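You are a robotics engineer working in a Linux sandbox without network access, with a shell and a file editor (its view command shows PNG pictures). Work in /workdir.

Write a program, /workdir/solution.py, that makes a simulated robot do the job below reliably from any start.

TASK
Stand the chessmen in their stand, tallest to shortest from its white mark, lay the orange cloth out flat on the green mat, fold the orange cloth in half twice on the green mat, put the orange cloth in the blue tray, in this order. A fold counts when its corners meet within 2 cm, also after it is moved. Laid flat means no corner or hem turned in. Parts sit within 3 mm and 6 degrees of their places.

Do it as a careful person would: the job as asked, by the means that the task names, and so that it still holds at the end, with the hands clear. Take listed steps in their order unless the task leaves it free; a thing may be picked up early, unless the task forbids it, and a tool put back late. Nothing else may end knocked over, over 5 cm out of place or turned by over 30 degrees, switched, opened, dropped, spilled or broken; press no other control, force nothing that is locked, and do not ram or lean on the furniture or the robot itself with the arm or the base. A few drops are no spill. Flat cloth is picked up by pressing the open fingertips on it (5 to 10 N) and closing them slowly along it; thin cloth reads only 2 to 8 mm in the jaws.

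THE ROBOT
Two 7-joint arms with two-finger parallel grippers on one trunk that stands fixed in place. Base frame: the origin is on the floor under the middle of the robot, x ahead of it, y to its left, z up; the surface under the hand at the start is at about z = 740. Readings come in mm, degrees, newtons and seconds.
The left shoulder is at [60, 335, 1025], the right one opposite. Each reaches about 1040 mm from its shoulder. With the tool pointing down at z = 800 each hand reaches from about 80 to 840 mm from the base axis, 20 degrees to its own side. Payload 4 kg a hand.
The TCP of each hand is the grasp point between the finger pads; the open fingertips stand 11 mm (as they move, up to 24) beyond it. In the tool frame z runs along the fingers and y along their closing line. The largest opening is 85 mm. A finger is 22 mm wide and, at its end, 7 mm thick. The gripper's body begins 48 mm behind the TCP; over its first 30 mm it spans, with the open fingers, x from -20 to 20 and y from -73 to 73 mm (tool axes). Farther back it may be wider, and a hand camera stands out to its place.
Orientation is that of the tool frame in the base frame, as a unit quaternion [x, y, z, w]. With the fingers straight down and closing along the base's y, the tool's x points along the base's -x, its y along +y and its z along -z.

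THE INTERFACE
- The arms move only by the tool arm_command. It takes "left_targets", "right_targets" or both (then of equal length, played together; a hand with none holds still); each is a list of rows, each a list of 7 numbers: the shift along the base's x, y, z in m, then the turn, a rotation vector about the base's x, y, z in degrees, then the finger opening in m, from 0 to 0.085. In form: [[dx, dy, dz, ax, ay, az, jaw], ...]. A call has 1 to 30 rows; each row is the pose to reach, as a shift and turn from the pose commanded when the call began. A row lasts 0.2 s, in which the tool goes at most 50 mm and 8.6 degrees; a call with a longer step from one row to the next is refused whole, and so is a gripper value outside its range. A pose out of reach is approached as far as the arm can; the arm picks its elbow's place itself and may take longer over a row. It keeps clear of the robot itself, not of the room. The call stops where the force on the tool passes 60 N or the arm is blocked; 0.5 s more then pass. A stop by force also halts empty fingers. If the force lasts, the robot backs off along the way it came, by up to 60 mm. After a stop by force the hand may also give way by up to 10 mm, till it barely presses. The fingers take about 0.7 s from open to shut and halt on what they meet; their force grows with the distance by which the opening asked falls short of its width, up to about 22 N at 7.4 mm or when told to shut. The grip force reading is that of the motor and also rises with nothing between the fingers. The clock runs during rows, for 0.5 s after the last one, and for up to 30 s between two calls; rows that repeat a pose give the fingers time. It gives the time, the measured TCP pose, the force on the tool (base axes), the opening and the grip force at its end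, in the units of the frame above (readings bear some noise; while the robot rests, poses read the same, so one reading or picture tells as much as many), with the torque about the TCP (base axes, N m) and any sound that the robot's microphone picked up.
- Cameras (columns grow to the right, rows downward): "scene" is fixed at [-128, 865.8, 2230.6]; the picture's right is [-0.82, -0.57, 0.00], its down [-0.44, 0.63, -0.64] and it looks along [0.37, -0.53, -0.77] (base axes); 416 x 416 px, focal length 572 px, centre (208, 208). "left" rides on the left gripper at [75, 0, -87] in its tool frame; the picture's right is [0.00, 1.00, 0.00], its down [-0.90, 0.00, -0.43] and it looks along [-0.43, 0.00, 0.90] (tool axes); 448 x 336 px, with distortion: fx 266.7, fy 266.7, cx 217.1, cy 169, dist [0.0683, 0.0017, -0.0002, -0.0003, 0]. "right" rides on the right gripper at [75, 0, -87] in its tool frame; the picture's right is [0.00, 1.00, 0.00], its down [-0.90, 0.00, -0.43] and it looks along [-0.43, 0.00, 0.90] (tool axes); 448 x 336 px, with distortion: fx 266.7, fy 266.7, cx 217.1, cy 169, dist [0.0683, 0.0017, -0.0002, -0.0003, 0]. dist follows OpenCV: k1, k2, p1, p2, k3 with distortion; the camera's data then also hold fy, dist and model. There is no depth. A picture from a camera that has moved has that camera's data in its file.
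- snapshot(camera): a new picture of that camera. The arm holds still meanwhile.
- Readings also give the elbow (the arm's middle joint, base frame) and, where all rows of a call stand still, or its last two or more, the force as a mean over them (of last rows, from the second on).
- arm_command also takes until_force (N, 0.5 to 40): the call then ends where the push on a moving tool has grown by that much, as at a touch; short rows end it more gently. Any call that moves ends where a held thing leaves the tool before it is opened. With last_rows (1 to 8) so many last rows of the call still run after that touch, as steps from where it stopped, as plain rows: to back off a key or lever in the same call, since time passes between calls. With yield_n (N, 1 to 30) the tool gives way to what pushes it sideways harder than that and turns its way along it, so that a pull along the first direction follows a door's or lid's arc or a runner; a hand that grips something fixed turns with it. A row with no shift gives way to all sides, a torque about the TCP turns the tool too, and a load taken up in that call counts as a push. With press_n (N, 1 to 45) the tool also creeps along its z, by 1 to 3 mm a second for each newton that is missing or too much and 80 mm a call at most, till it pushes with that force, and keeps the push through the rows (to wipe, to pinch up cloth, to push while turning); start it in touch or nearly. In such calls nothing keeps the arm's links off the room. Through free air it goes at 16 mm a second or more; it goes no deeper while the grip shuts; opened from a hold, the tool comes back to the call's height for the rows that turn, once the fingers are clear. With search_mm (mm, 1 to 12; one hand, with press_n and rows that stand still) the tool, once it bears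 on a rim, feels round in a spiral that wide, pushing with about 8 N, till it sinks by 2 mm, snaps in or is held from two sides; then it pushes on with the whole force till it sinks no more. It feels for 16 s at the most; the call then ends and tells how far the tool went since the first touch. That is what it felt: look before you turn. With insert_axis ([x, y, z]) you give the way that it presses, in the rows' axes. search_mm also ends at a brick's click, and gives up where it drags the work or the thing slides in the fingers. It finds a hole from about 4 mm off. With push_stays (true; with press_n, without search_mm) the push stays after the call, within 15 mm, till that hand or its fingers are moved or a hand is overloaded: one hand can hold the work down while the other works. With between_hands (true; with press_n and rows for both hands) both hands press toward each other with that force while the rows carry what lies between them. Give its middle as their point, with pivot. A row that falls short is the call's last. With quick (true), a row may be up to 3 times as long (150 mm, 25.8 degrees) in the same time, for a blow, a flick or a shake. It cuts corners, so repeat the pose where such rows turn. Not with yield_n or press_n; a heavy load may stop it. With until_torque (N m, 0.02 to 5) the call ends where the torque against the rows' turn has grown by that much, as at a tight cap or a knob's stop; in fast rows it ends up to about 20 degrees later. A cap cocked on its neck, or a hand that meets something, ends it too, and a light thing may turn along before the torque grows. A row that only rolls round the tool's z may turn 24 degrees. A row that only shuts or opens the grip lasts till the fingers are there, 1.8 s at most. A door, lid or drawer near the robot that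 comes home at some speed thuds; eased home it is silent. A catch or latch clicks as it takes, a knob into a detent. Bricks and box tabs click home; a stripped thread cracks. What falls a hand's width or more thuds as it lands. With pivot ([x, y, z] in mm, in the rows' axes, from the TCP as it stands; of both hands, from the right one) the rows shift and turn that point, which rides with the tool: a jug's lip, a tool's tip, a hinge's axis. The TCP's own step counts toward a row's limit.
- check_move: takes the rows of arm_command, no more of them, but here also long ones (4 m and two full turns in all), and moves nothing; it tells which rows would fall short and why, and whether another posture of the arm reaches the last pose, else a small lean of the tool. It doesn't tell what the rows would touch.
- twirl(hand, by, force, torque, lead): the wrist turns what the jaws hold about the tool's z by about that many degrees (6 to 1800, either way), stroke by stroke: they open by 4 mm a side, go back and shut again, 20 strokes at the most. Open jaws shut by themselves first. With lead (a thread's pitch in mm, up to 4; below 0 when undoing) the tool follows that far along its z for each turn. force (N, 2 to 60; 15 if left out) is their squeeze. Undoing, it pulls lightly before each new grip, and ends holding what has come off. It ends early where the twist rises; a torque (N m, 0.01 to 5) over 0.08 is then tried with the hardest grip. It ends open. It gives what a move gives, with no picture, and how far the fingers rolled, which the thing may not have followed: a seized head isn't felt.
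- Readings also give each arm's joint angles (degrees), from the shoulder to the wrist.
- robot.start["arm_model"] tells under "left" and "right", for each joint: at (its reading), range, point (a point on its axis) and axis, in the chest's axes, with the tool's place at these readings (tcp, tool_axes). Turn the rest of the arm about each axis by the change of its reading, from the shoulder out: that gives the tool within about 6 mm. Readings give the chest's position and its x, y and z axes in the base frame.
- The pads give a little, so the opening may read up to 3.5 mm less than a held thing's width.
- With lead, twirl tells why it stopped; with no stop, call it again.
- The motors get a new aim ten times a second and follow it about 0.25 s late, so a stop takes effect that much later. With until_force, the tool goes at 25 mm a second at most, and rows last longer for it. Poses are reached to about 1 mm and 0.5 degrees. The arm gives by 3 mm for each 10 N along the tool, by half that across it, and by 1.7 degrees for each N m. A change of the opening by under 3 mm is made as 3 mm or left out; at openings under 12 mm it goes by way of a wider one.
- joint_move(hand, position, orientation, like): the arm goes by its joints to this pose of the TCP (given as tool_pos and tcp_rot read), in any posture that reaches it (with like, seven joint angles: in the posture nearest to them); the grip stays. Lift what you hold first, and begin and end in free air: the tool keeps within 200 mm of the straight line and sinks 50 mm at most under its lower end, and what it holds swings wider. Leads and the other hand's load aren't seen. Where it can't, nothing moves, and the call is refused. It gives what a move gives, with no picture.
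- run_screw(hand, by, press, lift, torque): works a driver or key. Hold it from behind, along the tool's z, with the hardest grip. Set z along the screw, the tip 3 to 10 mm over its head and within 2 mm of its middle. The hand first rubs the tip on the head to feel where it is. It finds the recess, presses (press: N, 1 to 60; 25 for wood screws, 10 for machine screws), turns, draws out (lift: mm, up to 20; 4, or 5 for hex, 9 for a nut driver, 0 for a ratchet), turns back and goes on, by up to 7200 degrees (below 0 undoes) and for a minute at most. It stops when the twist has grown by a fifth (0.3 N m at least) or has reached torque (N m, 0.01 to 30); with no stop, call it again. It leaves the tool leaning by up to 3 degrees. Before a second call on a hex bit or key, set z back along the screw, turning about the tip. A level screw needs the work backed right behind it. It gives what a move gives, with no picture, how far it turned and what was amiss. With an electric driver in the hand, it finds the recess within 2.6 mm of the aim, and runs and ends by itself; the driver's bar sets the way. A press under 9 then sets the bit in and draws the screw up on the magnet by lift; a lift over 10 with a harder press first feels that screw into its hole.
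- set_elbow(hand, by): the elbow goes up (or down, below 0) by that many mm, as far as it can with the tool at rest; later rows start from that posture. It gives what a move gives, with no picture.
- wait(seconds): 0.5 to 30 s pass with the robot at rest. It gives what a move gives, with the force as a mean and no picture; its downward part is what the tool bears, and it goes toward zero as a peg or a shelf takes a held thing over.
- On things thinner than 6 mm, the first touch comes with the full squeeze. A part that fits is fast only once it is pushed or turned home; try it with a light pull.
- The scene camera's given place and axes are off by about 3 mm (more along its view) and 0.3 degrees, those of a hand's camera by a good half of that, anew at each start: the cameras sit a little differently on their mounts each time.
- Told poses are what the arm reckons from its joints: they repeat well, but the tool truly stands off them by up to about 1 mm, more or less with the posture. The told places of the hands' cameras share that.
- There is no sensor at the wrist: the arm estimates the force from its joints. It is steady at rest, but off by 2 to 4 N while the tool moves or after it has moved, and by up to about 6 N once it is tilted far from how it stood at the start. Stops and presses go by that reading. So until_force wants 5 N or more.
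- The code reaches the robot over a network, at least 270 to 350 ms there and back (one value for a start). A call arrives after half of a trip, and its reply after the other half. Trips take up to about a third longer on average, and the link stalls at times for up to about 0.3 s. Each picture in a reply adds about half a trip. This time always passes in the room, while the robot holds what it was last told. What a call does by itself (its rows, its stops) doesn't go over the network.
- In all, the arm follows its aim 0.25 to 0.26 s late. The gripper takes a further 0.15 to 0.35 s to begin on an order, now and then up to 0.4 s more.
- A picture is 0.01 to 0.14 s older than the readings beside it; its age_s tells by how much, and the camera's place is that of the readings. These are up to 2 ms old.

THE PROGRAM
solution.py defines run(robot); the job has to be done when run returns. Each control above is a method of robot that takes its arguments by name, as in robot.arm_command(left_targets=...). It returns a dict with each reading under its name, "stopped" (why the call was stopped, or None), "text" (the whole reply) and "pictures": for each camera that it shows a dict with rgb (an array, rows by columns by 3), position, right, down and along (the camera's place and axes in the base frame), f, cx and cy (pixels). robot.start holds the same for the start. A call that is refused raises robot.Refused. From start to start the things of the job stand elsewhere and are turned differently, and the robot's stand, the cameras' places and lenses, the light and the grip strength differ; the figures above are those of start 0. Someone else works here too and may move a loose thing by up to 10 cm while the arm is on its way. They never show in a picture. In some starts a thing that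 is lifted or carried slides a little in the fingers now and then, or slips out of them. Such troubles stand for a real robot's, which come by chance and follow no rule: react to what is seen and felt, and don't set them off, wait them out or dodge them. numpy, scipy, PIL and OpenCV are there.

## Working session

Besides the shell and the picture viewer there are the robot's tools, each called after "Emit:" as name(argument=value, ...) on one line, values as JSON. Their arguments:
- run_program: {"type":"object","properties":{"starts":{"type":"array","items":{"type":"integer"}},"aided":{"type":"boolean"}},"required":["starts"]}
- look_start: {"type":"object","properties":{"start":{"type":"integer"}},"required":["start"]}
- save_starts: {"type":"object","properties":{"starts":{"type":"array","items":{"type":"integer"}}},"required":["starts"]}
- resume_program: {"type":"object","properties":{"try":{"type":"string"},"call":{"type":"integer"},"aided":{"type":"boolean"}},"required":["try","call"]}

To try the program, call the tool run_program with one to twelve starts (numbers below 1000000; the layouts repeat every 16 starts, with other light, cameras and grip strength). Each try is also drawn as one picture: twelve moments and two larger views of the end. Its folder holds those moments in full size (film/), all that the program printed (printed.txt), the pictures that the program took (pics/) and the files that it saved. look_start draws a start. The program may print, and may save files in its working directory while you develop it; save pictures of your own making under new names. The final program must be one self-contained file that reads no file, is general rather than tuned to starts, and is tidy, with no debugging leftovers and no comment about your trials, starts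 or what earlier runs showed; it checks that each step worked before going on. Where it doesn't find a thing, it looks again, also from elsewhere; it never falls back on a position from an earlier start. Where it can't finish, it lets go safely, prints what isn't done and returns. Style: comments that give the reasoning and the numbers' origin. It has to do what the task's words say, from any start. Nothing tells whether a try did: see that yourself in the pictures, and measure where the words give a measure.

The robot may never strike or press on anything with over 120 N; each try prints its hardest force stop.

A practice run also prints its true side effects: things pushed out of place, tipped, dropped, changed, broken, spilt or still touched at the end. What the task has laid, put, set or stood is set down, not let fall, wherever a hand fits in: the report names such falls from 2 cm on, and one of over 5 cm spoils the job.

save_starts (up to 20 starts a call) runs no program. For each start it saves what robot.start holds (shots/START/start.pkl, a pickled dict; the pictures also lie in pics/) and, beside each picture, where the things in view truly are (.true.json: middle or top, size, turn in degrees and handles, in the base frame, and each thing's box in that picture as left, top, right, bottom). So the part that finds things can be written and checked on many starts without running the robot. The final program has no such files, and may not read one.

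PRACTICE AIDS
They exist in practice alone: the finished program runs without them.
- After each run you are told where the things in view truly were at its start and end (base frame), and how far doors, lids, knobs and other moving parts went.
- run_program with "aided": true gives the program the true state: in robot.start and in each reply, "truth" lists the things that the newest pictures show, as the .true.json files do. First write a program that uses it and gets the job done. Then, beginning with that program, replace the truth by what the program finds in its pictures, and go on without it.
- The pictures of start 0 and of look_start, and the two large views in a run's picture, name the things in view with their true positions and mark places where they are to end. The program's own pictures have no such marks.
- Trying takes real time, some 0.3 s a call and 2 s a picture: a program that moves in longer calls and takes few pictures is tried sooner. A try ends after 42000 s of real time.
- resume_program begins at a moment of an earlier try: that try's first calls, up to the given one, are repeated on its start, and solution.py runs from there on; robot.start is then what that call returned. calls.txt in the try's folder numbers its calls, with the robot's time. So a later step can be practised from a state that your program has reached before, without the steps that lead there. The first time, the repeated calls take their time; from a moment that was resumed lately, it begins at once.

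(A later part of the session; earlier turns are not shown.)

```bash
cd /workdir; cat dev/parts/e9lib.py dev/parts/e9r.py dev/parts/85_fold.py
```

```text
def lay_along(w,hands,way,drop,ends,yaws,leans):
    """ends: where the fingertips end. drop: hanging length."""
    ways={h:[in_reach(h,Pose((0,0,0),yaws[h],leans[h],0.0).with_tips(ends[h]-way*back,MAT_TOP+z)) for back,z in
             ((drop+85,drop+10),(drop+10,drop-10),(drop-40,drop-40),(45,45),(20,14),(0,7))] for h in hands}
    up={h:[in_reach(h,w.at.pose(h).with_tips(w.at.pose(h).tips[:2],MAT_TOP+drop+20))] for h in hands}
    w.carry(up,step=25.0,rest=1); TT(w,'UP')
    w.carry({h:ways[h][:1] for h in hands},step=20.0,rest=3)
    w.carry({h:ways[h][1:] for h in hands},step=20.0,rest=1)
    w.at.shift({h:[(0,0,0,30.0)]*3+[(*way*-5,z,30.0) for z in (10,30,60,90)] for h in hands}); TT(w,'LET GO')
def fold1(w,flat,off=0.0):
    at=w.at; t=flat.tips
    way=unit(t[0]+t[3]-t[1]-t[2]); side=across(way)
    holds={'left':(t[0]+t[1])/2-side*22-way*off/2,'right':(t[2]+t[3])/2+side*22-way*off/2}
    poses={h:w.plan_touch(h,holds[h],side*SIDE[h],50.0,{0:0.0},at.home(OTHER[h]))[0] for h in HANDS}
    w.hover(poses); w.pinch(poses)
    span=norm(holds['left']-holds['right'])
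    ends={h:at.mat.out((15.0,SIDE[h]*span/2-7)) for h in HANDS}
    lay_along(w,HANDS,toward(0),130.0,ends,{h:90.0*round(poses[h].yaw/90) for h in HANDS},{h:(0,0) for h in HANDS})
    return Frame(at.mat.out((-40.0,-7.0)),0.0)
def scoop(w,poses,inward,tilt,jaw0,gain=0.5,force=10.0):
    """outer finger on the mat"""
    at=w.at
    w.press(poses,force)
    jaws=[*np.arange(jaw0-3.0,11.0,-3.0),*[0.0]*6]
    s=math.sin(math.radians(tilt))
    def rise(j): return tip_length(j)-tip_length(jaw0)+s*(jaw0-j)/2
    at.shift({h:[(*inward*(jaw0-j)*gain,rise(j),j) for j in jaws] for h in poses})
    STATE(w,'pinch',*poses)
    at.shift({h:[(*inward*0.3*z,z,0.0) for z in (2.0,2.0,2.0,3.0,3.0,8.0,16.0,28.0)] for h in poses})
    STATE(w,'lifted',*poses)
def fold2(w,half,gather=39.0,tilt=3.2,jaw0=46.0,unfolds=37.0):
    at=w.at; u=toward(half.frame.turn); way=across(u)
    stack=half.corner(-1,1).tip
    holds={'left':half.corner(-1,-1).tip+u*14,'right':half.corner(1,-1).tip-u*14}
    goals={'left':stack+u*14,'right':half.corner(1,1).tip-u*14}
    poses={}
    for h,cam,lean in zip(HANDS,(-u,u),(0.0,10.0)):
        poses[h],cost=w.plan_touch(h,holds[h]+way*(gather-jaw0/2),cam,jaw0,{0:0.0},poses.get('left') or at.home('right'),cam*lean-way*tilt)
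        LOG(h,holds[h],cost,poses[h].lean)
    at.go_home(*HANDS)
    w.go({h:[in_reach(h,p.but(by=(0.0,150.0*SIDE[h],170.0)))] for h,p in poses.items()})
    w.hover(poses); scoop(w,poses,way,tilt,jaw0); TT(w,'PINCHED2','left'); at.shoot('right')
    ways={}
    for h,pose in poses.items():
        start,end=at.pose(h).tips[:2],goals[h]-way*unfolds
        top=norm(goals[h]-holds[h])/2-gather
        ways[h]=[in_reach(h,pose.but(jaw=0.0,lean=(pose.lean[0],8.0*SIDE[h])).with_tips(start+(end-start)*part,MAT_TOP+5+z)) for part,z in ((0.3,top),(0.6,top),(0.93,25.0),(1.0,6.0))]
    w.carry(ways,step=25.0,rest=1); TT(w,'OVER2')
    w.let_go(way); TT(w,'LET GO2')
    w.go({h:[in_reach(h,at.pose(h).but(by=(0.0,120.0*SIDE[h],80.0)))] for h in HANDS})
    return Frame(half.frame.out((0,74)),half.frame.turn)
def fold2m(w,f,half,push=18.0,lean=25.0,edge_in=4.0,crease_in=6.0,jaw=50.0):
    at=w.at; u=toward(half.frame.turn); v=across(u)
    def holds(half):
        c=lambda x,y:half.corner(x,y).tip
        rel=half.frame.within(half.cloth.points); mid=rel[(abs(rel[:,1])<36)&(abs(rel[:,1])>22)]
        y=[half.frame.within((c(x,1)+c(x,-1))/2)[1] for x in (-1,1)]
        return half.frame.out((np.percentile(mid[:,0],0.3),y[0])),half.frame.out((np.percentile(mid[:,0],99.7),y[1]))
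    hem,crease=holds(half)
    at.go_home('right')
    pose,cost=w.plan_touch('left',hem+u*16,-u,jaw,{0:0.0})
    w.hover({'left':pose}); w.press({'left':pose},4.0)
    at.shift({'left':[(*u*push*min(k/4,1),0,jaw) for k in range(1,7)]},press_n=4.0); TT(w,'SLID','left')
    w.rise('left'); TT(w,'RISEN','left')
    close=ClothMap([at.look('left')],hem-(50,100),hem+(70,100)); MAP(w,close,'close')
    rel=half.frame.within(close.points)-half.frame.within(hem); mid=rel[(abs(rel[:,1])<36)&(abs(rel[:,1])>22)]
    moved=np.percentile(mid[:,0],0.3); LOG('lower moved',moved); hem=hem+u*moved
    poses={}
    for h,xy,cam,l in zip(HANDS,(hem+u*(edge_in+11*math.cos(math.radians(lean))),crease-u*crease_in),(-u,u),(lean,0.0)):
        poses[h],cost=w.plan_touch(h,xy,cam,jaw,{0:0.0},poses.get('left') or at.home('right'),cam*l)
        LOG(h,xy,cost,poses[h].lean)
    w.hover({'left':poses['left']})
    w.go({'right':[in_reach('right',poses['right'].but(by=(0.0,-150.0,170.0)))]})
    w.hover(poses); w.pinch(poses); TT(w,'PINCHED2','left'); at.shoot('right')
    ends={h:poses[h].tips[:2]-v*(half.frame.within(poses[h].tips[:2])[1]+40) for h in HANDS}
    lay_along(w,HANDS,-v,130.0,ends,{h:poses[h].yaw for h in HANDS},{h:poses[h].lean for h in HANDS})
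    w.go({h:[in_reach(h,at.pose(h).but(by=(0.0,120.0*SIDE[h],80.0)))] for h in HANDS})
    return Frame(half.frame.middle,half.frame.turn)
def tilted(pose,inward,jaw,step,inner):
    """inner: xy of the inner pad's edge"""
    tilt=min(math.degrees(math.asin(step/(jaw+7.0))),6.0)
    side=pose.lean-inward*(pose.lean@inward)
    p=pose.but(lean=side-inward*tilt,jaw=jaw)
    ax=p.axes; y=ax[:,1]*np.sign(ax[:2,1]@inward)
    edge=p.p+ax[:,2]*tip_length(jaw)+y*jaw/2-[0,0,11*abs(ax[2,0])]
    return p.but(by=np.array(inner)-edge)
def sweep(w,poses,inward,inners,steps,jaw0=44.0,force=10.0,stages=((40,36,32,28),(24,20,16,12))):
    at=w.at
    start={h:tilted(poses[h],inward,jaw0,steps[h],(*inners[h],MAT_TOP+3.5)) for h in poses}
    w.hover(start)
    w.go({h:[p.but(by=UP*12)] for h,p in start.items()},step=18.0,rest=2)
    w.go({h:[p.but(by=UP*1.0)] for h,p in start.items()},step=18.0,rest=1)
    at.shift({h:[(0,0,0,jaw0)]*4 for h in poses},press_n=force)
    def rep(tag):
        for h in poses:
            p=at.pose(h); j=at.width(h); ax=p.axes; y=ax[:,1]*np.sign(ax[:2,1]@inward); t=p.p+ax[:,2]*tip_length(j)-[0,0,11*abs(ax[2,0])+MAT_TOP]
            LOG(tag,h,'w',j,'lean',p.lean,'inner',t+y*j/2,'outer',t-y*j/2,'F',at.force(h),'T',at.read[h+'_wrist_torque']); at.shoot(h)
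    rep('PRESSED')
    now=jaw0
    for jaws in stages:
        ways={}
        for h in poses:
            way=[tilted(poses[h],inward,now,steps[h],(0,0,0))]
            for j in jaws:
                way+=[way[-1].but(jaw=j),tilted(poses[h],inward,j,steps[h],(0,0,0))]
            ways[h]=way
        LOG(at.play(ways,press_n=force)); now=jaws[-1]; rep('STAGE')
    at.shift({h:[(0,0,0,0.0)]*3 for h in poses},press_n=force); rep('SHUT')
    at.shift({h:[(*inward*0.6*z,z,0.0) for z in (3.0,3.0,8.0,16.0,28.0)] for h in poses})
    STATE(w,'lifted',*poses)
def fold2s(w,half,gather=38.0,unfolds=37.0):
    at=w.at; u=toward(half.frame.turn); way=across(u)
    stack=half.corner(-1,1).tip
    holds={'left':half.corner(-1,-1).tip+u*14,'right':half.corner(1,-1).tip-u*14}
    goals={'left':stack+u*14,'right':half.corner(1,1).tip-u*14}
    poses={}
    for h,cam,lean in zip(HANDS,(-u,u),(0.0,10.0)):
        poses[h],cost=w.plan_touch(h,holds[h]+way*(gather-22),cam,44.0,{0:0.0},poses.get('left') or at.home('right'),cam*lean)
        LOG(h,holds[h],cost,poses[h].lean)
    at.go_home(*HANDS)
    w.go({h:[in_reach(h,p.but(by=(0.0,150.0*SIDE[h],170.0)))] for h,p in poses.items()})
    sweep(w,poses,way,{h:holds[h]+way*gather for h in HANDS},{'left':1.8,'right':1.5}); TT(w,'PINCHED2','left'); at.shoot('right')
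    ways={}
    for h,pose in poses.items():
        start,end=at.pose(h).tips[:2],goals[h]-way*unfolds
        top=norm(goals[h]-holds[h])/2-gather
        ways[h]=[in_reach(h,pose.but(jaw=0.0,lean=(pose.lean[0],8.0*SIDE[h])).with_tips(start+(end-start)*part,MAT_TOP+5+z)) for part,z in ((0.3,top),(0.6,top),(0.93,25.0),(1.0,6.0))]
    w.carry(ways,step=25.0,rest=1); TT(w,'OVER2')
    w.let_go(way); TT(w,'LET GO2')
    w.go({h:[in_reach(h,at.pose(h).but(by=(0.0,120.0*SIDE[h],80.0)))] for h in HANDS})
    return Frame(half.frame.out((0,74)),half.frame.turn)
def run(robot):
    at,w=setup(robot); f=Folding(w)
    half=f.look_at(Frame(at.mat.out((-40.0,-7.0)),0.0))
    u=toward(half.frame.turn); v=across(u)
    c=lambda x,y:half.corner(x,y).tip
    hem,crease=(c(-1,1)+c(-1,-1))/2,(c(1,1)+c(1,-1))/2
    LOG('hem',hem,'crease',crease)
    lean=28.0
    L=Pose((0,0,0),heading(u),-u*lean,50.0).with_tips(hem+u*(0+11*math.cos(math.radians(lean))),MAT_TOP)
    w.go({'left':[L.but(by=(-40,120,160)),L.but(by=(-45,0,30))]},rest=1); TT(w,'BEFORE','left')
    for s in (12,20):
        w.go({'left':[L.but(by=(-130,60,60))]},rest=1)
        H,cost=w.plan_touch('right',hem+u*38,v,50.0,{0:0.0},at.home('left'))
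        w.hover({'right':H}); w.press({'right':H},8.0)
        rows=[]
        for k,j in enumerate(range(46,49-s,-4)): rows+=[(*u*2*k,0,j),(*u*2*(k+1),0,j)]
        at.shift({'right':rows},press_n=8.0); STATE(w,'held','right'); TT(w,'BACK','right')
        w.rise('right'); w.go({'right':[at.pose('right').but(by=(100,-150,60))]})
        w.go({'left':[L.but(by=(-15,0,30))]},rest=1); TT(w,'LEFT','left')


# ---- Steps 3 and 4: the folds, and the way into the tray

class Folding:
    """Folds the far hem onto the near one, then the right edge onto the left one, so that all four corners lie at
    the near left. A pinch takes the top layer only: each corner is set right while it lies on top."""
    GATHERED = 47.0                         # from an edge to the inner finger; the outer one just stands on the edge
    UNFOLDS = 57.0                          # how far beyond the fingertips that edge comes to lie, at the most
    MET = 12.0                              # of the 20 mm allowed, the rest is for heights and for what a look misses

    def __init__(self, work):
        self.work, self.at = work, work.at

    def look_at(self, frame):
        self.at.go_home("left")
        cloth = self.work.scan("right", frame.middle - (80.0, 170.0), frame.middle + (74.0, 170.0))
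        if cloth.cut_off:
            raise LookAgain("the cloth isn't where it was folded")
        return Folded(cloth, frame.turn)

    def align(self, folded, goals, within=60.0):
        """Draws the top layer's corners onto those goals, the corners under them. Gives the last look."""
        for tolerance in (5.0, 5.0, 7.0, 9.0, self.MET):
            tops = [folded.cloth.top_corner(goal, within) for goal in goals]
            for goal, top in zip(goals, tops):
                outer = folded.cloth.outermost(goal.inward)
                if norm(outer - top) > 9.0:                 # a lower corner sticks out: that is where they are now
                    goal.tip = outer + goal.inward * 2.0
            goal, top = max(zip(goals, tops), key=lambda pair: norm(pair[0].tip - pair[1]))
            gap = goal.tip - top
            LOG("ALIGN", tops, [goal.tip for goal in goals], norm(gap))
            if norm(gap) < tolerance:
                return folded
            if tolerance < self.MET:
                self.work.slide("right", top + goal.inward * 32.0, gap + unit(gap) * 1.5)       # it springs back a little
                folded = self.look_at(folded.frame)
        raise LookAgain("the corners don't meet")

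    def plan_edge(self, hand, place, way, camera_way, lean=0.0, other=None, gathered=GATHERED):
        """The pose to gather an edge from at that place; the hand leans toward its camera."""
        work = self.work
        return work.plan_touch(hand, place + way * (gathered - work.SWEEP_JAW / 2), camera_way, work.SWEEP_JAW,
                               {0: 0.0}, other, camera_way * lean)

    def turn_over(self, poses, holds, goals, under):
        """Carries an edge over in an arc, its points holds onto goals. under: the height of what lies there."""
        work, way = self.work, unit(sum(goals.values()) - sum(holds.values()))
        if None in poses.values():
            raise LookAgain("there is no room to fold")
        work.hover(poses)
        work.pinch(poses, way)
        self.T("PINCHED")  # DEBUG
        ways = {}
        for hand, pose in poses.items():
            start, end = self.at.pose(hand).tips[:2], goals[hand] - way * self.UNFOLDS
            top = norm(goals[hand] - holds[hand]) / 2 - self.GATHERED
            ways[hand] = [in_reach(hand, pose.but(jaw=0.0).with_tips(start + (end - start) * part, MAT_TOP + under + height))
                          for part, height in ((0.3, top), (0.6, top), (0.93, 25.0), (1.0, 5.0))]
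        work.carry(ways, step=25.0, rest=1)
        self.T("OVER")  # DEBUG
        work.let_go(way)
        self.T("LET GO")  # DEBUG

    def T(self, tag):  # DEBUG
        hand = min(HANDS, key=lambda hand: self.at.pose(hand).p[2])  # DEBUG
        self.at.shoot(hand); LOG(tag, self.at.width("left"), self.at.width("right"), TC(self.at))  # DEBUG

    def once(self, flat):
        far, near = dict(zip(HANDS, flat.tips[::3])), dict(zip(HANDS, flat.tips[1:3]))
        way = unit(sum(near.values()) - sum(far.values()))
        holds, goals = ({hand: ends[hand] + unit(ends[OTHER[hand]] - ends[hand]) * Outline.HOLD for hand in HANDS}
                        for ends in (far, near))
        poses = {hand: self.plan_edge(hand, holds[hand], way, across(way) * SIDE[hand], 0.0, self.at.home(OTHER[hand]))[0]
                 for hand in HANDS}
        self.turn_over(poses, holds, goals, 2.0)
        for hand in HANDS:                  # the pinched corners are still curled
            self.work.slide(hand, goals[hand] - way * 25.0)
        half = self.look_at(Frame(sum(near.values()) / 2 - way * CLOTH_SIDE / 4, heading(-way)))
        half = self.align(half, flat.corners[1:3])
        if not half.is_plain((CLOTH_SIDE / 2, CLOTH_SIDE)):
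            raise LookAgain("the first fold isn't neat")
        return half

    def turn_side(self, half, stack):
        """Both hands take the right edge: one at the top layer's corner, one at the crease. They stand so near to
        each other that their cameras point apart, and one leans away."""
        work, plans = self.work, []
        u = toward(half.frame.turn)
        way = across(u)
        holds = [half.cloth.top_corner(half.corner(-1, -1), 40.0) + u * 22.0, half.corner(1, -1).tip - u * 10.0 + way]
        goals = [stack.tip + u * 18.0, stack.tip + u * (18.0 + (holds[1] - holds[0]) @ u)]
        for hands in (HANDS, HANDS[::-1]):
            poses, cost = {}, 0.0
            for hand, hold, goal, camera_way, lean in zip(hands, holds, goals, (-u, u), (0.0, 12.0)):
                poses[hand], awkward = self.plan_edge(hand, hold, way, camera_way, lean, poses.get(hands[0]) or self.at.home(hands[1]))
                cost += awkward + (poses[hand] is not None and max(strain(hand, poses[hand].with_tips(goal, MAT_TOP + 60.0)) + 50.0, 0.0) / 10.0)
            plans.append((cost, poses, dict(zip(hands, holds)), dict(zip(hands, goals))))
        LOG("fold 2", [plan[0] for plan in plans], holds, goals)
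        cost, poses, holds, goals = min(plans, key=lambda plan: plan[0])
        if cost > 30.0:
            raise LookAgain("there is no room for the second fold")
        # The hands turn while they are still apart, each on its own side.
        self.at.go_home(*HANDS)
        work.go({hand: [in_reach(hand, pose.but(by=(0.0, 150.0 * SIDE[hand], 170.0)))] for hand, pose in poses.items()})
        self.turn_over(poses, holds, goals, 5.0)
        work.go({hand: [in_reach(hand, self.at.pose(hand).but(by=(0.0, 120.0 * SIDE[hand], 80.0)))] for hand in HANDS})
        self.at.go_home("left")

    def open_flap(self, packet, stack):
        """Turns the top layer's corner over onto the stack. A flap too short to pinch springs open when the shut
        fingers brush it, just high enough to pass over four flat layers."""
        work, goal = self.work, stack.inside(11.0)
        strays = [corner for corner in packet.cloth.corners() if corner.score > 0.4 and norm(corner.tip - stack.tip) > 45.0
                  and corner.inward @ unit(stack.tip - corner.tip) > 0.5]
        tip = strays[0].inside(5.0) if strays else stack.inside(28.0) + stack.hems[1] * 95.0
        way = unit(goal - tip)
        LOG("flap", tip, len(strays), norm(goal - tip))
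        if norm(goal - tip) > 125.0:
            pose, _ = min((self.plan_edge("right", tip, way, across(way) * side) for side in (1, -1)), key=lambda plan: plan[1])
            self.turn_over({"right": pose}, {"right": tip}, {"right": goal + stack.hems[1] * 12.0}, 9.0)
        else:
            pose, _ = work.plan_touch("right", tip - way * 22.0, across(way), 0.0, {0: 0.0, 180: 0.5})
            work.hover({"right": pose})
            work.go({"right": [pose.with_tips(xy, MAT_TOP + 9.0) for xy in (tip - way * 22.0, goal)]}, step=12.0)
            work.rise("right")

    def twice(self, half):
        """The lower layer's corner isn't held, so it may stay behind as a flap."""
        stack = half.corner(-1, 1)
        stack.tip = (stack.tip + half.cloth.top_corner(stack, 40.0)) / 2
        frame = Frame(half.frame.out((0.0, CLOTH_SIDE / 4)), half.frame.turn)
        self.turn_side(half, stack)
        for _ in range(3):
            self.work.slide("right", stack.inside(28.0))
            packet = self.look_at(frame)
            if packet.is_plain(CLOTH_SIDE / 2):
                return self.align(packet, [stack])
            self.open_flap(self.align(packet, [stack], 40.0), stack)
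        raise LookAgain("the second fold isn't neat")

    def find_tray(self):
        for turn in range(3):
            near = [(*self.work.tray.middle + (-40.0, 0.0), 0.0)] if self.work.tray and not turn else None
            tray = find_flat(self.at.survey("right", turn, near), blue, TRAY_RIM - 5.0, TRAY_SIZE)
            if tray is not None:
                self.work.tray = tray
                return tray
        raise GiveUp("the blue tray isn't in view")

    def pack(self, packet):
        """Draws the cloth by its last crease over the table and the tray's rim. Lifted, it would hang open."""
        work, tray = self.work, self.find_tray()
        inward = across(toward(packet.frame.turn))
        crease = (packet.corner(-1, -1).tip + packet.corner(1, -1).tip) / 2
        pose, cost = self.plan_edge("right", crease, inward, across(inward), gathered=33.0)
        LOG("tray", tray.middle, tray.turn, cost)
        work.hover({"right": pose})
        work.pinch({"right": pose}, inward)
        self.T("PINCHED3")  # DEBUG
        yaw = pose.yaw + tray.turn - packet.frame.turn
        work.carry({"right": [work.carrying("right", tray.out((0.0, y)), 46.0, yaw) for y in (170.0, 50.0)]}, step=20.0)
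        self.T("OVER3")  # DEBUG
        # With the inner layers in the jaws too, the crease lies farther beyond the fingertips and the rest is shorter.
        end = -48.0 if self.at.width("right") > 4.3 else -64.0
        work.carry({"right": [work.carrying("right", tray.out((0.0, y)), height, yaw)
                              for y, height in ((0.0, 38.0), (end + 14.0, 20.0), (end, 6.0))]}, step=15.0)
        self.T("DOWN3")  # DEBUG
        self.at.shift({"right": [(0.0, 0.0, z, 26.0) for z in (0.0, 0.0, 0.0, 10.0, 30.0, 60.0, 90.0)]})
        # The hold was on the top layer, which has thus come ahead of the others.
        packet = self.look_at(tray)
        packet = self.align(packet, [packet.corner(-1, 1)])
        LOG("IN TRAY", np.abs(tray.within(packet.cloth.points)).max(axis=0))
        if not packet.is_plain(CLOTH_SIDE / 2) or np.abs(tray.within(packet.cloth.points)).max() > TRAY_SIZE / 2 + 4.0:
            raise LookAgain("the cloth doesn't lie folded in the tray")
```

```bash
cd /workdir; cat dev/parts/60_cloth_sight.py dev/parts/dbg2.py dev/parts/run.py; cat dev/last.sh dev/lg.sh dev/z.py
```

```text
# ---- Seeing the cloth

CLOTH_SIDE = 295.0
HEM = 6.0                                   # from an edge to the middle of the dark stripe along it
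SURE = 0.6                                  # a corner's least score: creases that cross reach about half


class Corner:
    """A corner's tip, the ways of its two hems, how surely it is a corner, and whether nothing lies under it."""

    def __init__(self, tip, hems, score, free):
        self.tip, self.hems, self.score, self.free = tip, hems, score, free
        self.inward = unit(hems[0] + hems[1])

    def inside(self, depth):
        return self.tip + self.inward * depth


class ClothMap:
    """The cloth and its hem stripe from above, in cells of 1 mm, each from the picture that sees it best."""

    def __init__(self, pictures, low, high, z=MAT_TOP + 2.0):
        self.grid = Grid(low, high, 1.0)
        points = self.grid.at(z)
        layers = [picture.sample(points, picture.rgb, picture.free) for picture in pictures]
        merits = np.array([(free > 0.99) / np.linalg.norm(points - picture.position, axis=-1)
                           for picture, (_, free) in zip(pictures, layers)])
        self.seen = merits.max(axis=0) > 0
        rgb = np.take_along_axis(np.array([rgb for rgb, _ in layers]), merits.argmax(axis=0)[None, ..., None], 0)[0]
        rgb = cv2.GaussianBlur(rgb * self.seen[..., None], (0, 0), 0.9)
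        self.rgb = rgb  # DEBUG
        self.cloth = ndimage.binary_opening((orange(rgb) > 0.5) & self.seen, iterations=2)
        self.cloth &= largest(ndimage.binary_dilation(self.cloth, iterations=6))
        self.stripe = self.find_stripe(rgb)
        # The way the stripe runs, as a complex number of twice its angle, so that forward and back agree.
        slope = ndimage.gaussian_filter(self.stripe, 1.0, (1, 0)) + 1j * ndimage.gaussian_filter(self.stripe, 1.0, (0, 1))
        self.course = -ndimage.gaussian_filter(slope ** 2, 1.8) / (ndimage.gaussian_filter(abs(slope) ** 2, 1.8) + 1e-4)

    def find_stripe(self, rgb):
        """The stripe is a thin dip in green, of which cloth, mat and table have about as much. So is a crease, but
        that lies in a broad red glow, and is hardly redder than its sides. How much redder the stripe looks goes
        with the camera's sharpness."""
        disc = cv2.getStructuringElement(cv2.MORPH_ELLIPSE, (9, 9))
        red, green_part = np.log(rgb[..., 0] + 10.0), np.log(rgb[..., 1] + 10.0)
        dip = cv2.morphologyEx(green_part, cv2.MORPH_BLACKHAT, disc)
        hue = cv2.morphologyEx(green_part - red, cv2.MORPH_CLOSE, disc)
        glow, redder = np.median(hue[self.cloth]) - hue if self.cloth.any() else hue, hue - (green_part - red)
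        lines = ramp(dip, 0.06, 0.2) * (1.0 - ramp(glow, 0.05, 0.14)) * ndimage.binary_erosion(self.cloth)
        usual = np.percentile(redder[lines > 0.8], 70) if (lines > 0.8).any() else 0.0
        return lines * ramp(redder / max(usual, 0.09), 0.25, 0.55)

    def read(self, image, xy):
        """That map's values at those places; 0 off the map."""
        cells = np.round(np.moveaxis(np.asarray(xy) - self.grid.low, -1, 0))
        return ndimage.map_coordinates(np.float32(image), cells.reshape(2, -1), order=0).reshape(cells.shape[1:])

    @property
    def points(self):
        return self.grid.xy[self.cloth]

    @property
    def openness(self):
        return self.cloth.sum() / CLOTH_SIDE ** 2

    @property
    def cut_off(self):
        return (self.cloth & ~ndimage.binary_erosion(self.seen, iterations=4)).any()

    def along_stripe(self, xy, ways):
        """How much the stripe shows at those places, or 1 mm beside them, and runs those ways."""
        doubled = (ways[..., 0] + 1j * ways[..., 1]) ** 2
        agreement = self.read(self.course.real, xy) * doubled.real + self.read(self.course.imag, xy) * doubled.imag
        return self.read(cv2.dilate(np.float32(self.stripe), np.ones((3, 3))), xy) * ramp(agreement, 0.3, 0.7)

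    def corners(self):
        """Places from which the stripe runs on in two ways about square to each other, and in no other."""
        places = self.grid.xy[ndimage.binary_dilation(self.stripe > 0.4)]
        if not len(places):
            return []
        ways = np.array([toward(angle) for angle in range(0, 360, 10)])[:, None]
        rays = self.along_stripe(places[:, None, None] + ways * np.arange(5.0, 26.0, 2.0)[:, None], ways)
        arms = np.minimum(rays[..., :5].mean(axis=-1), rays[..., 5:].mean(axis=-1))
        behind = np.roll(rays[..., 1:5].mean(axis=-1), 18, axis=1)
        scores = np.array([(np.minimum(arms, np.roll(arms, -steps, 1)) - np.maximum(behind, np.roll(behind, -steps, 1)))
                           * (1.0 - 0.03 * (steps - 8.5) ** 2) for steps in range(6, 12)]).transpose(1, 0, 2)
        best, found = scores.max(axis=(1, 2)), []
        while best.max() > 0.3:
            # The scores have a flat top: take its middle.
            near = np.linalg.norm(places - places[np.argmax(best)], axis=1) < 10.0
            index, steps, first = np.nonzero(scores[near] > 0.93 * best.max())
            vertex = places[near][index].mean(axis=0)
            hems = [unit(ways[turn % 36, 0].sum(axis=0)) for turn in (first, first + steps + 6)]
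            outer = [not self.read(self.cloth, vertex + np.outer((6, 12, 18), hem) + side * across(hem) * 12.0).any()
                     for hem, side in zip(hems, (-1, 1))]
            # A hem that is folded over bends like a corner, but has its flap on one outer side.
            tip = vertex - unit(hems[0] + hems[1]) * HEM * math.sqrt(2)
            found.append(Corner(tip, hems, best.max() * (0.75, 0.5, 1.0)[sum(outer)], all(outer)))
            best[near] = 0.0
        return sorted(found, key=lambda corner: -corner.score)

    def outermost(self, inward):
        """The tip that sticks out most against that way; the map rounds it off by 2 mm."""
        depths = self.points @ inward
        return self.points[depths < depths.min() + 1.5].mean(axis=0) - inward * 2.0

    def top_corner(self, corner, within):
        """The top one's tip, of the corners that lie on each other about there.
        The stripes of lower layers can only show outside the top one's, so its stripes meet farthest in."""
        places = self.grid.xy[ndimage.binary_dilation(self.stripe > 0.4)]
        places = places[np.linalg.norm(places - corner.inside(15.0), axis=1) < within]
        ways = np.array([[[toward(heading(hem) + turn)] for turn in range(-30, 31, 6)] for hem in corner.hems])
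        rays = self.along_stripe(places[:, None, None, None] + ways * np.arange(5.0, 30.0, 2.0)[:, None], ways)
        arms = np.minimum(rays[..., :6].mean(axis=-1), rays[..., 6:].mean(axis=-1)).max(axis=-1)
        met = places[arms.min(axis=-1) > SURE]
        if not len(met):
            raise LookAgain("the top layer's corner doesn't show")
        vertex = met[np.linalg.norm(met - met[np.argmax(met @ corner.inward)], axis=1) < 7.0].mean(axis=0)
        return vertex - corner.inward * HEM * math.sqrt(2)


class Outline:
    """The cloth's rim, a point to each mm with the cloth on its left, and where it is a hem rather than a fold."""
    HOLD = 22.0                             # from a corner to where a hem is held: a finger's width

    def __init__(self, cloth):
        self.cloth = cloth
        rims, _ = cv2.findContours(np.uint8(cloth.cloth), cv2.RETR_EXTERNAL, cv2.CHAIN_APPROX_NONE)
        rim = ndimage.gaussian_filter1d(cloth.grid.place(max(rims, key=len)[:, 0, ::-1]), 2.0, axis=0, mode="wrap")
        run = np.cumsum(np.linalg.norm(rim - np.roll(rim, 1, axis=0), axis=1))
        self.points = np.column_stack([np.interp(np.arange(run[-1]), run, part, period=run[-1]) for part in rim.T])
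        ways = ndimage.gaussian_filter1d(self.points, 5.0, axis=0, order=1, mode="wrap")
        self.ways = ways / (np.linalg.norm(ways, axis=1, keepdims=True) + 1e-9)
        self.inward = self.ways[:, ::-1] * (-1.0, 1.0)
        self.corners = sorted((corner for corner in cloth.corners() if corner.free and corner.score > SURE),
                              key=lambda corner: heading(corner.tip - self.points.mean(axis=0)) % 360.0)
        self.to_corner = np.min([np.full(len(ways), np.inf)] + [np.linalg.norm(self.points - corner.tip, axis=1)
                                                                for corner in self.corners], axis=0)
        inside = self.points[:, None] + self.inward[:, None] * np.arange(2.0, 2 * HEM)[:, None]
        striped = cloth.along_stripe(inside, self.ways[:, None]).max(axis=1) > 0.3
        self.hem = ndimage.median_filter(striped | (self.to_corner < 16.0), 15, mode="wrap")

    @property
    def tips(self):
        return np.array([corner.tip for corner in self.corners])

    @property
    def sides(self):
        return np.linalg.norm(np.roll(self.tips, -1, axis=0) - self.tips, axis=1)

    def foothold(self, xy, margin):
        """The place nearest to xy that lies on the cloth, that far from its rim, or as far as it gets."""
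        depth = ndimage.distance_transform_edt(self.cloth.cloth)
        inner = self.cloth.grid.xy[depth >= min(margin, depth.max())]
        return inner[np.argmin(np.linalg.norm(inner - xy, axis=1))]

    def stretches(self, shortest):
        """(first point, last point, merit) for two hands to hold one hem by, the best one of each hem."""
        straight = (np.roll(self.ways, 5, axis=0) * np.roll(self.ways, -5, axis=0)).sum(axis=1) > 0.8
        holds = np.flatnonzero(ndimage.minimum_filter1d(self.hem & straight, 27, mode="wrap"))[::2]
        if not len(holds):
            return []
        # A stripe where the inner finger will stand is that of a second layer, which would be pinched along.
        under_finger = [self.points[holds] + self.inward[holds] * depth + self.ways[holds] * beside
                        for depth in range(16, 48, 2) for beside in (-6, 0, 6)]
        worth = (25.0 * (self.to_corner[holds] < self.HOLD + 10.0)
                 - 40.0 * ramp(self.cloth.read(self.cloth.stripe, under_finger).sum(axis=0), 1.5, 4.0))
        chords = self.points[holds][None] - self.points[holds][:, None]
        spans, runs = np.linalg.norm(chords, axis=-1) + 1e-6, (holds[None] - holds[:, None]) % len(self.hem)
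        along = np.minimum((chords * self.ways[holds][None]).sum(axis=-1),
                           (chords * self.ways[holds][:, None]).sum(axis=-1)) / spans
        gaps = np.cumsum(np.tile(~self.hem, 2))
        merits = spans + worth[None] + worth[:, None] - 0.8 * (gaps[holds[:, None] + runs] - gaps[holds[:, None]])
        merits[(spans < shortest) | (spans > CLOTH_SIDE - 25.0) | (runs > 1.15 * spans) | (along < 0.8)] = -np.inf
        found = []
        while merits.max() > 0:
            first, last = np.unravel_index(np.argmax(merits), merits.shape)
            found.append((holds[first], holds[last], merits[first, last]))
            merits[chords @ unit(chords[first, last]) > 0.7 * spans] = -np.inf
        return found


class Folded:
    """A folded cloth from above. Its frame is that of the rectangle round it, the first axis nearest to turn."""

    def __init__(self, cloth, turn):
        middle, _, angle = cv2.minAreaRect(np.float32(cloth.points))
        self.cloth, self.frame = cloth, Frame(middle, turn + wrap(angle - turn, 90.0))
        self.size = np.ptp(self.frame.within(cloth.points), axis=0)

    def corner(self, x, y):
        """The outline's corner that way (each 1 or -1)."""
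        hems = [-x * toward(self.frame.turn), -y * across(toward(self.frame.turn))]
        return Corner(self.cloth.outermost(unit(sum(hems))), hems, 1.0, True)

    def is_plain(self, size):
        """Whether it is a full rectangle of about that size (the creases bulge by 6 mm), with no hem lying across it."""
        cloth, depth = self.cloth, ndimage.distance_transform_edt(self.cloth.cloth)
        course = cloth.course * np.exp(-2j * math.radians(self.frame.turn))
        astray = (cloth.stripe > 0.5) & ((depth > 40.0) | (depth > 14.0) & (abs(course.imag) > 0.85 * abs(course.real)))
        LOG("plain", self.size, cloth.cloth.sum() / self.size.prod(), astray.sum())
        return abs(self.size - 6.0 - size).max() < 20.0 and cloth.cloth.sum() > 0.88 * self.size.prod() and astray.sum() < 90

import re,pickle
np.set_printoptions(precision=1,suppress=True,linewidth=250)
LOGF=open('log.txt','w')
def fmt(v):
    if isinstance(v,(float,np.floating)): return '%.2f'%v
    if isinstance(v,(list,tuple)): return '['+' '.join(fmt(x) for x in v)+']'
    return re.sub(r'\s+',' ',str(v)).replace('[ ','[')
def LOG(*a): print(*[fmt(x) for x in a],file=LOGF,flush=True)
def NOTES(r):
    for l in r['text'].split('\n'):
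        if not l.startswith(('left_','right_','chest','clock','taken')) and 'joints allow' not in l and 'as much as was asked' not in l: LOG('    >',l[:200])
def TRUE(a,tag,name,*v):
    r=a.read; h='left'
    t=[(np.array(x['centre']),x['tilt'] if 'brass' in x['name'] else x['yaw']) for x in r.get('truth',[]) if ('brass' in x['name'] and name in x['name']) or 'stand' in x['name']]
    LOG(tag,name,'t%.0f'%r['clock'],np.array(r[h+'_tool_pos']),'w%s'%r[h+'_width'],*v,'|',t)
    NOTES(r)
def TCLOTH(a):
    t=[x for x in a.read.get('truth',[]) if 'cloth' in x['name']]
    return t[0] if t else None
def STATE(w,tag,*hands):
    r=w.at.read; c=TCLOTH(w.at)
    LOG('  ',tag,'t%.0f'%r['clock'],*[x for h in hands for x in (h[0],np.array(r[h+'_tool_pos']).round().astype(int),'y%.0f l%.0f'%(w.at.pose(h).yaw,norm(w.at.pose(h).lean)),'F',np.array(r[h+'_wrist_force']),'w%s'%r[h+'_width'])])
    NOTES(r)
NMAP=[0]
def MAP(w,m,tag,pictures=None):
    c=TCLOTH(w.at); cs=m.corners(); NMAP[0]+=1
    a=np.ascontiguousarray(m.rgb.copy())
    px=lambda p:tuple(int(round(v)) for v in (np.array(p[:2])-m.grid.low)[::-1])
    for k in cs:
        if k.score>0.3:
            for h in k.hems: cv2.line(a,px(k.tip),px(k.tip+h*22),(0,255,0) if k.free else (0,255,255),1)
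            cv2.putText(a,'%.2f'%k.score,px(k.tip+[-4,4]),0,0.45,(255,255,255),1)
    T=np.array(c['own_corners']) if c else None
    for t in (T if c else []): cv2.circle(a,px(t),4,(255,0,255),1)
    cv2.putText(a,'%d %s t%.0f o%.2f'%(NMAP[0],tag,w.at.read['clock'],m.openness),(3,a.shape[0]-6),0,0.5,(255,255,0),1)
    cv2.imwrite('map_%03d_%s.jpg'%(NMAP[0],tag),np.clip(a,0,255).astype(np.uint8)[...,::-1],[1,90])
    if pictures: pickle.dump(dict(pics=[dict(p.__dict__,rgb=np.float16(p.rgb),soft=None,brass=None,free=np.uint8(p.free)) for p in pictures],low=m.grid.low,shape=m.cloth.shape,truth=c,mat=w.at.mat.middle),open('map_%03d_%s.pkl'%(NMAP[0],tag),'wb'))
    LOG('MAP',NMAP[0],tag,'t%.0f'%w.at.read['clock'],'open',m.openness,[(k.tip.round().astype(int),k.score,'F' if k.free else '', ('e%.0f'%np.linalg.norm(T[:,:2]-k.tip,axis=1).min()) if c else '') for k in cs[:5]],'|',c and (T.round().astype(int),c['top_z'],c['lies_open']))
def TC(a,ref=None):
    c=TCLOTH(a)
    if not c: return None
    T=np.array(c['own_corners']); D=np.linalg.norm(T[:,None,:2]-T[None,:,:2],axis=-1)
    return (T.round().astype(int),"top",c["top_z"],"max",D.max(),"pairs",np.sort(D,1)[:,1].max())+(((T-T[np.argmin(T[:,2])]).round().astype(int),) if D.max()<60 else ())
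def setup(robot):
    at=Station(robot); at.gains={h:np.array([1.15,1.2,1.25]) for h in HANDS}
    at.shoot('scene'); T=at.read['truth']
    get=lambda n,k:[t for t in T if n in t['name'] and k in t]
    mat=get('green mat','top')[0]['top'][:2]
    at.mat=Frame(mat,0.0); at.leaflet=Frame((mat[0]+178,mat[1]+300),0.0)
    pts=[leaflet_points(at.leaflet)]
    for t in get('stand','centre'):
        pts.append(Frame(t['centre'][:2],t['yaw']).out(np.moveaxis(np.mgrid[-130:131:10,-26:27:13,760:761],0,-1).reshape(-1,3)))
    for t in get('brass','centre'):
        pts.append(np.array([[t['centre'][0]+a,t['centre'][1]+b,z] for a in(-10,10) for b in(-10,10) for z in np.arange(760,2*t['centre'][2]-752,10)]))
    w=ClothWork(at,np.concatenate([p for p in pts if len(p)]))
    tr=get('tray','centre'); w.tray=Frame(tr[0]['centre'][:2],wrap(tr[0]['yaw'],90.0)) if tr else Frame((mat[0]-60,mat[1]-340),0.0)
    LOG('setup',mat,w.tray.middle,w.tray.turn,len(w.fixed))
    at.go_home('left')
    at.move('right',in_reach('right',Pose((mat[0]-80,mat[1]-120,1040),0,jaw=at.jaw['right'])))
    at.gains={h:white_balance([at.shoot('right')]) for h in HANDS}
    return at,w
def TT(w,tag,hand=None):
    at=w.at; hand=hand or min(HANDS,key=lambda h:at.pose(h).p[2])
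    at.shoot(hand); c=TCLOTH(at)
    if c is None: at.shoot('scene')
    LOG(tag,'c%d'%CALLS(at),at.width('left'),at.width('right'),TC(at))
def CALLS(at): return round(at.read['clock'])
def run(robot):
    at=Station(robot)
    at.get_bearings()
    chess=Chess(at)
    try: chess.run(); print('chess',at.read['clock'])
    except GiveUp as e: print(e)
    w=ClothWork(at,chess.obstacles())
    class Stop(Exception): pass
    old=w.scan
    def scan(*a):
        m=old(*a)
        if at.read['clock']>LIMIT: raise Stop
        return m
    w.scan=scan
    f=Folding(w)
    try:
        for _ in range(4):
            flat=Spreading(w).run(); print('flat',at.read['clock']); LOG('FLAT')
            try:
                f.pack(f.twice(f.once(flat))); print('DONE',at.read['clock']); break
            except LookAgain as why:
                print(why,at.read['clock']); LOG('FOLD FAILED',why); w.put_down()
                if ONCE: break
    except Stop: print('time')
    at.go_home(*HANDS)
LIMIT,ONCE=1000,True
#!/bin/bash
# the newest run's log and its right-hand pictures from the n-th on
cd /workdir; d=$(ls -d runs/* | tail -1)
W=${W:-230} dev/lg.sh "" "${2:-^[A-Za-z]|swept}" | grep -v "^LAYERS"
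python3 dev/tile.py dev/v.png ${C:-5} ${S:-0.62} $(ls $d/pics/*.png | tail -n +${1:-1}) $(ls $d/map_*.jpg | tail -1)
#!/bin/bash
# lg.sh [run glob] [pattern]: the newest run's log without the plain moves
d=${1:-$(ls -d /workdir/runs/* | tail -1)}
grep -v "^  go t" $d/log.txt | grep -E "${2:-.}" | cut -c1-${W:-250}
import cv2,numpy as np,sys,glob,os
# z.py cols first last : zoomed finger crops of the newest run, then the last map
d=sorted(glob.glob('/workdir/runs/*'),key=os.path.getmtime)[-1]
cols,a,b=map(int,sys.argv[1:4]); ims=[]
fs=sorted(glob.glob(d+'/pics/*.png'))
for k,f in enumerate(fs[a:]):
    im=cv2.imread(f)
    im=cv2.resize(np.uint8(255*(im[125:245,137:297]/255.)**0.55),None,fx=2.2,fy=2.2,interpolation=cv2.INTER_CUBIC) if k<b else cv2.resize(im,(352,264),interpolation=cv2.INTER_AREA)
    cv2.putText(im,os.path.basename(f)[:-4],(4,16),0,0.5,(0,255,255),1); ims.append(im)
o=np.zeros(((len(ims)+cols-1)//cols*264,cols*352,3),np.uint8)
for k,i in enumerate(ims): o[k//cols*264:k//cols*264+264,k%cols*352:k%cols*352+352]=i
cv2.imwrite('/workdir/dev/v.png',o)
```

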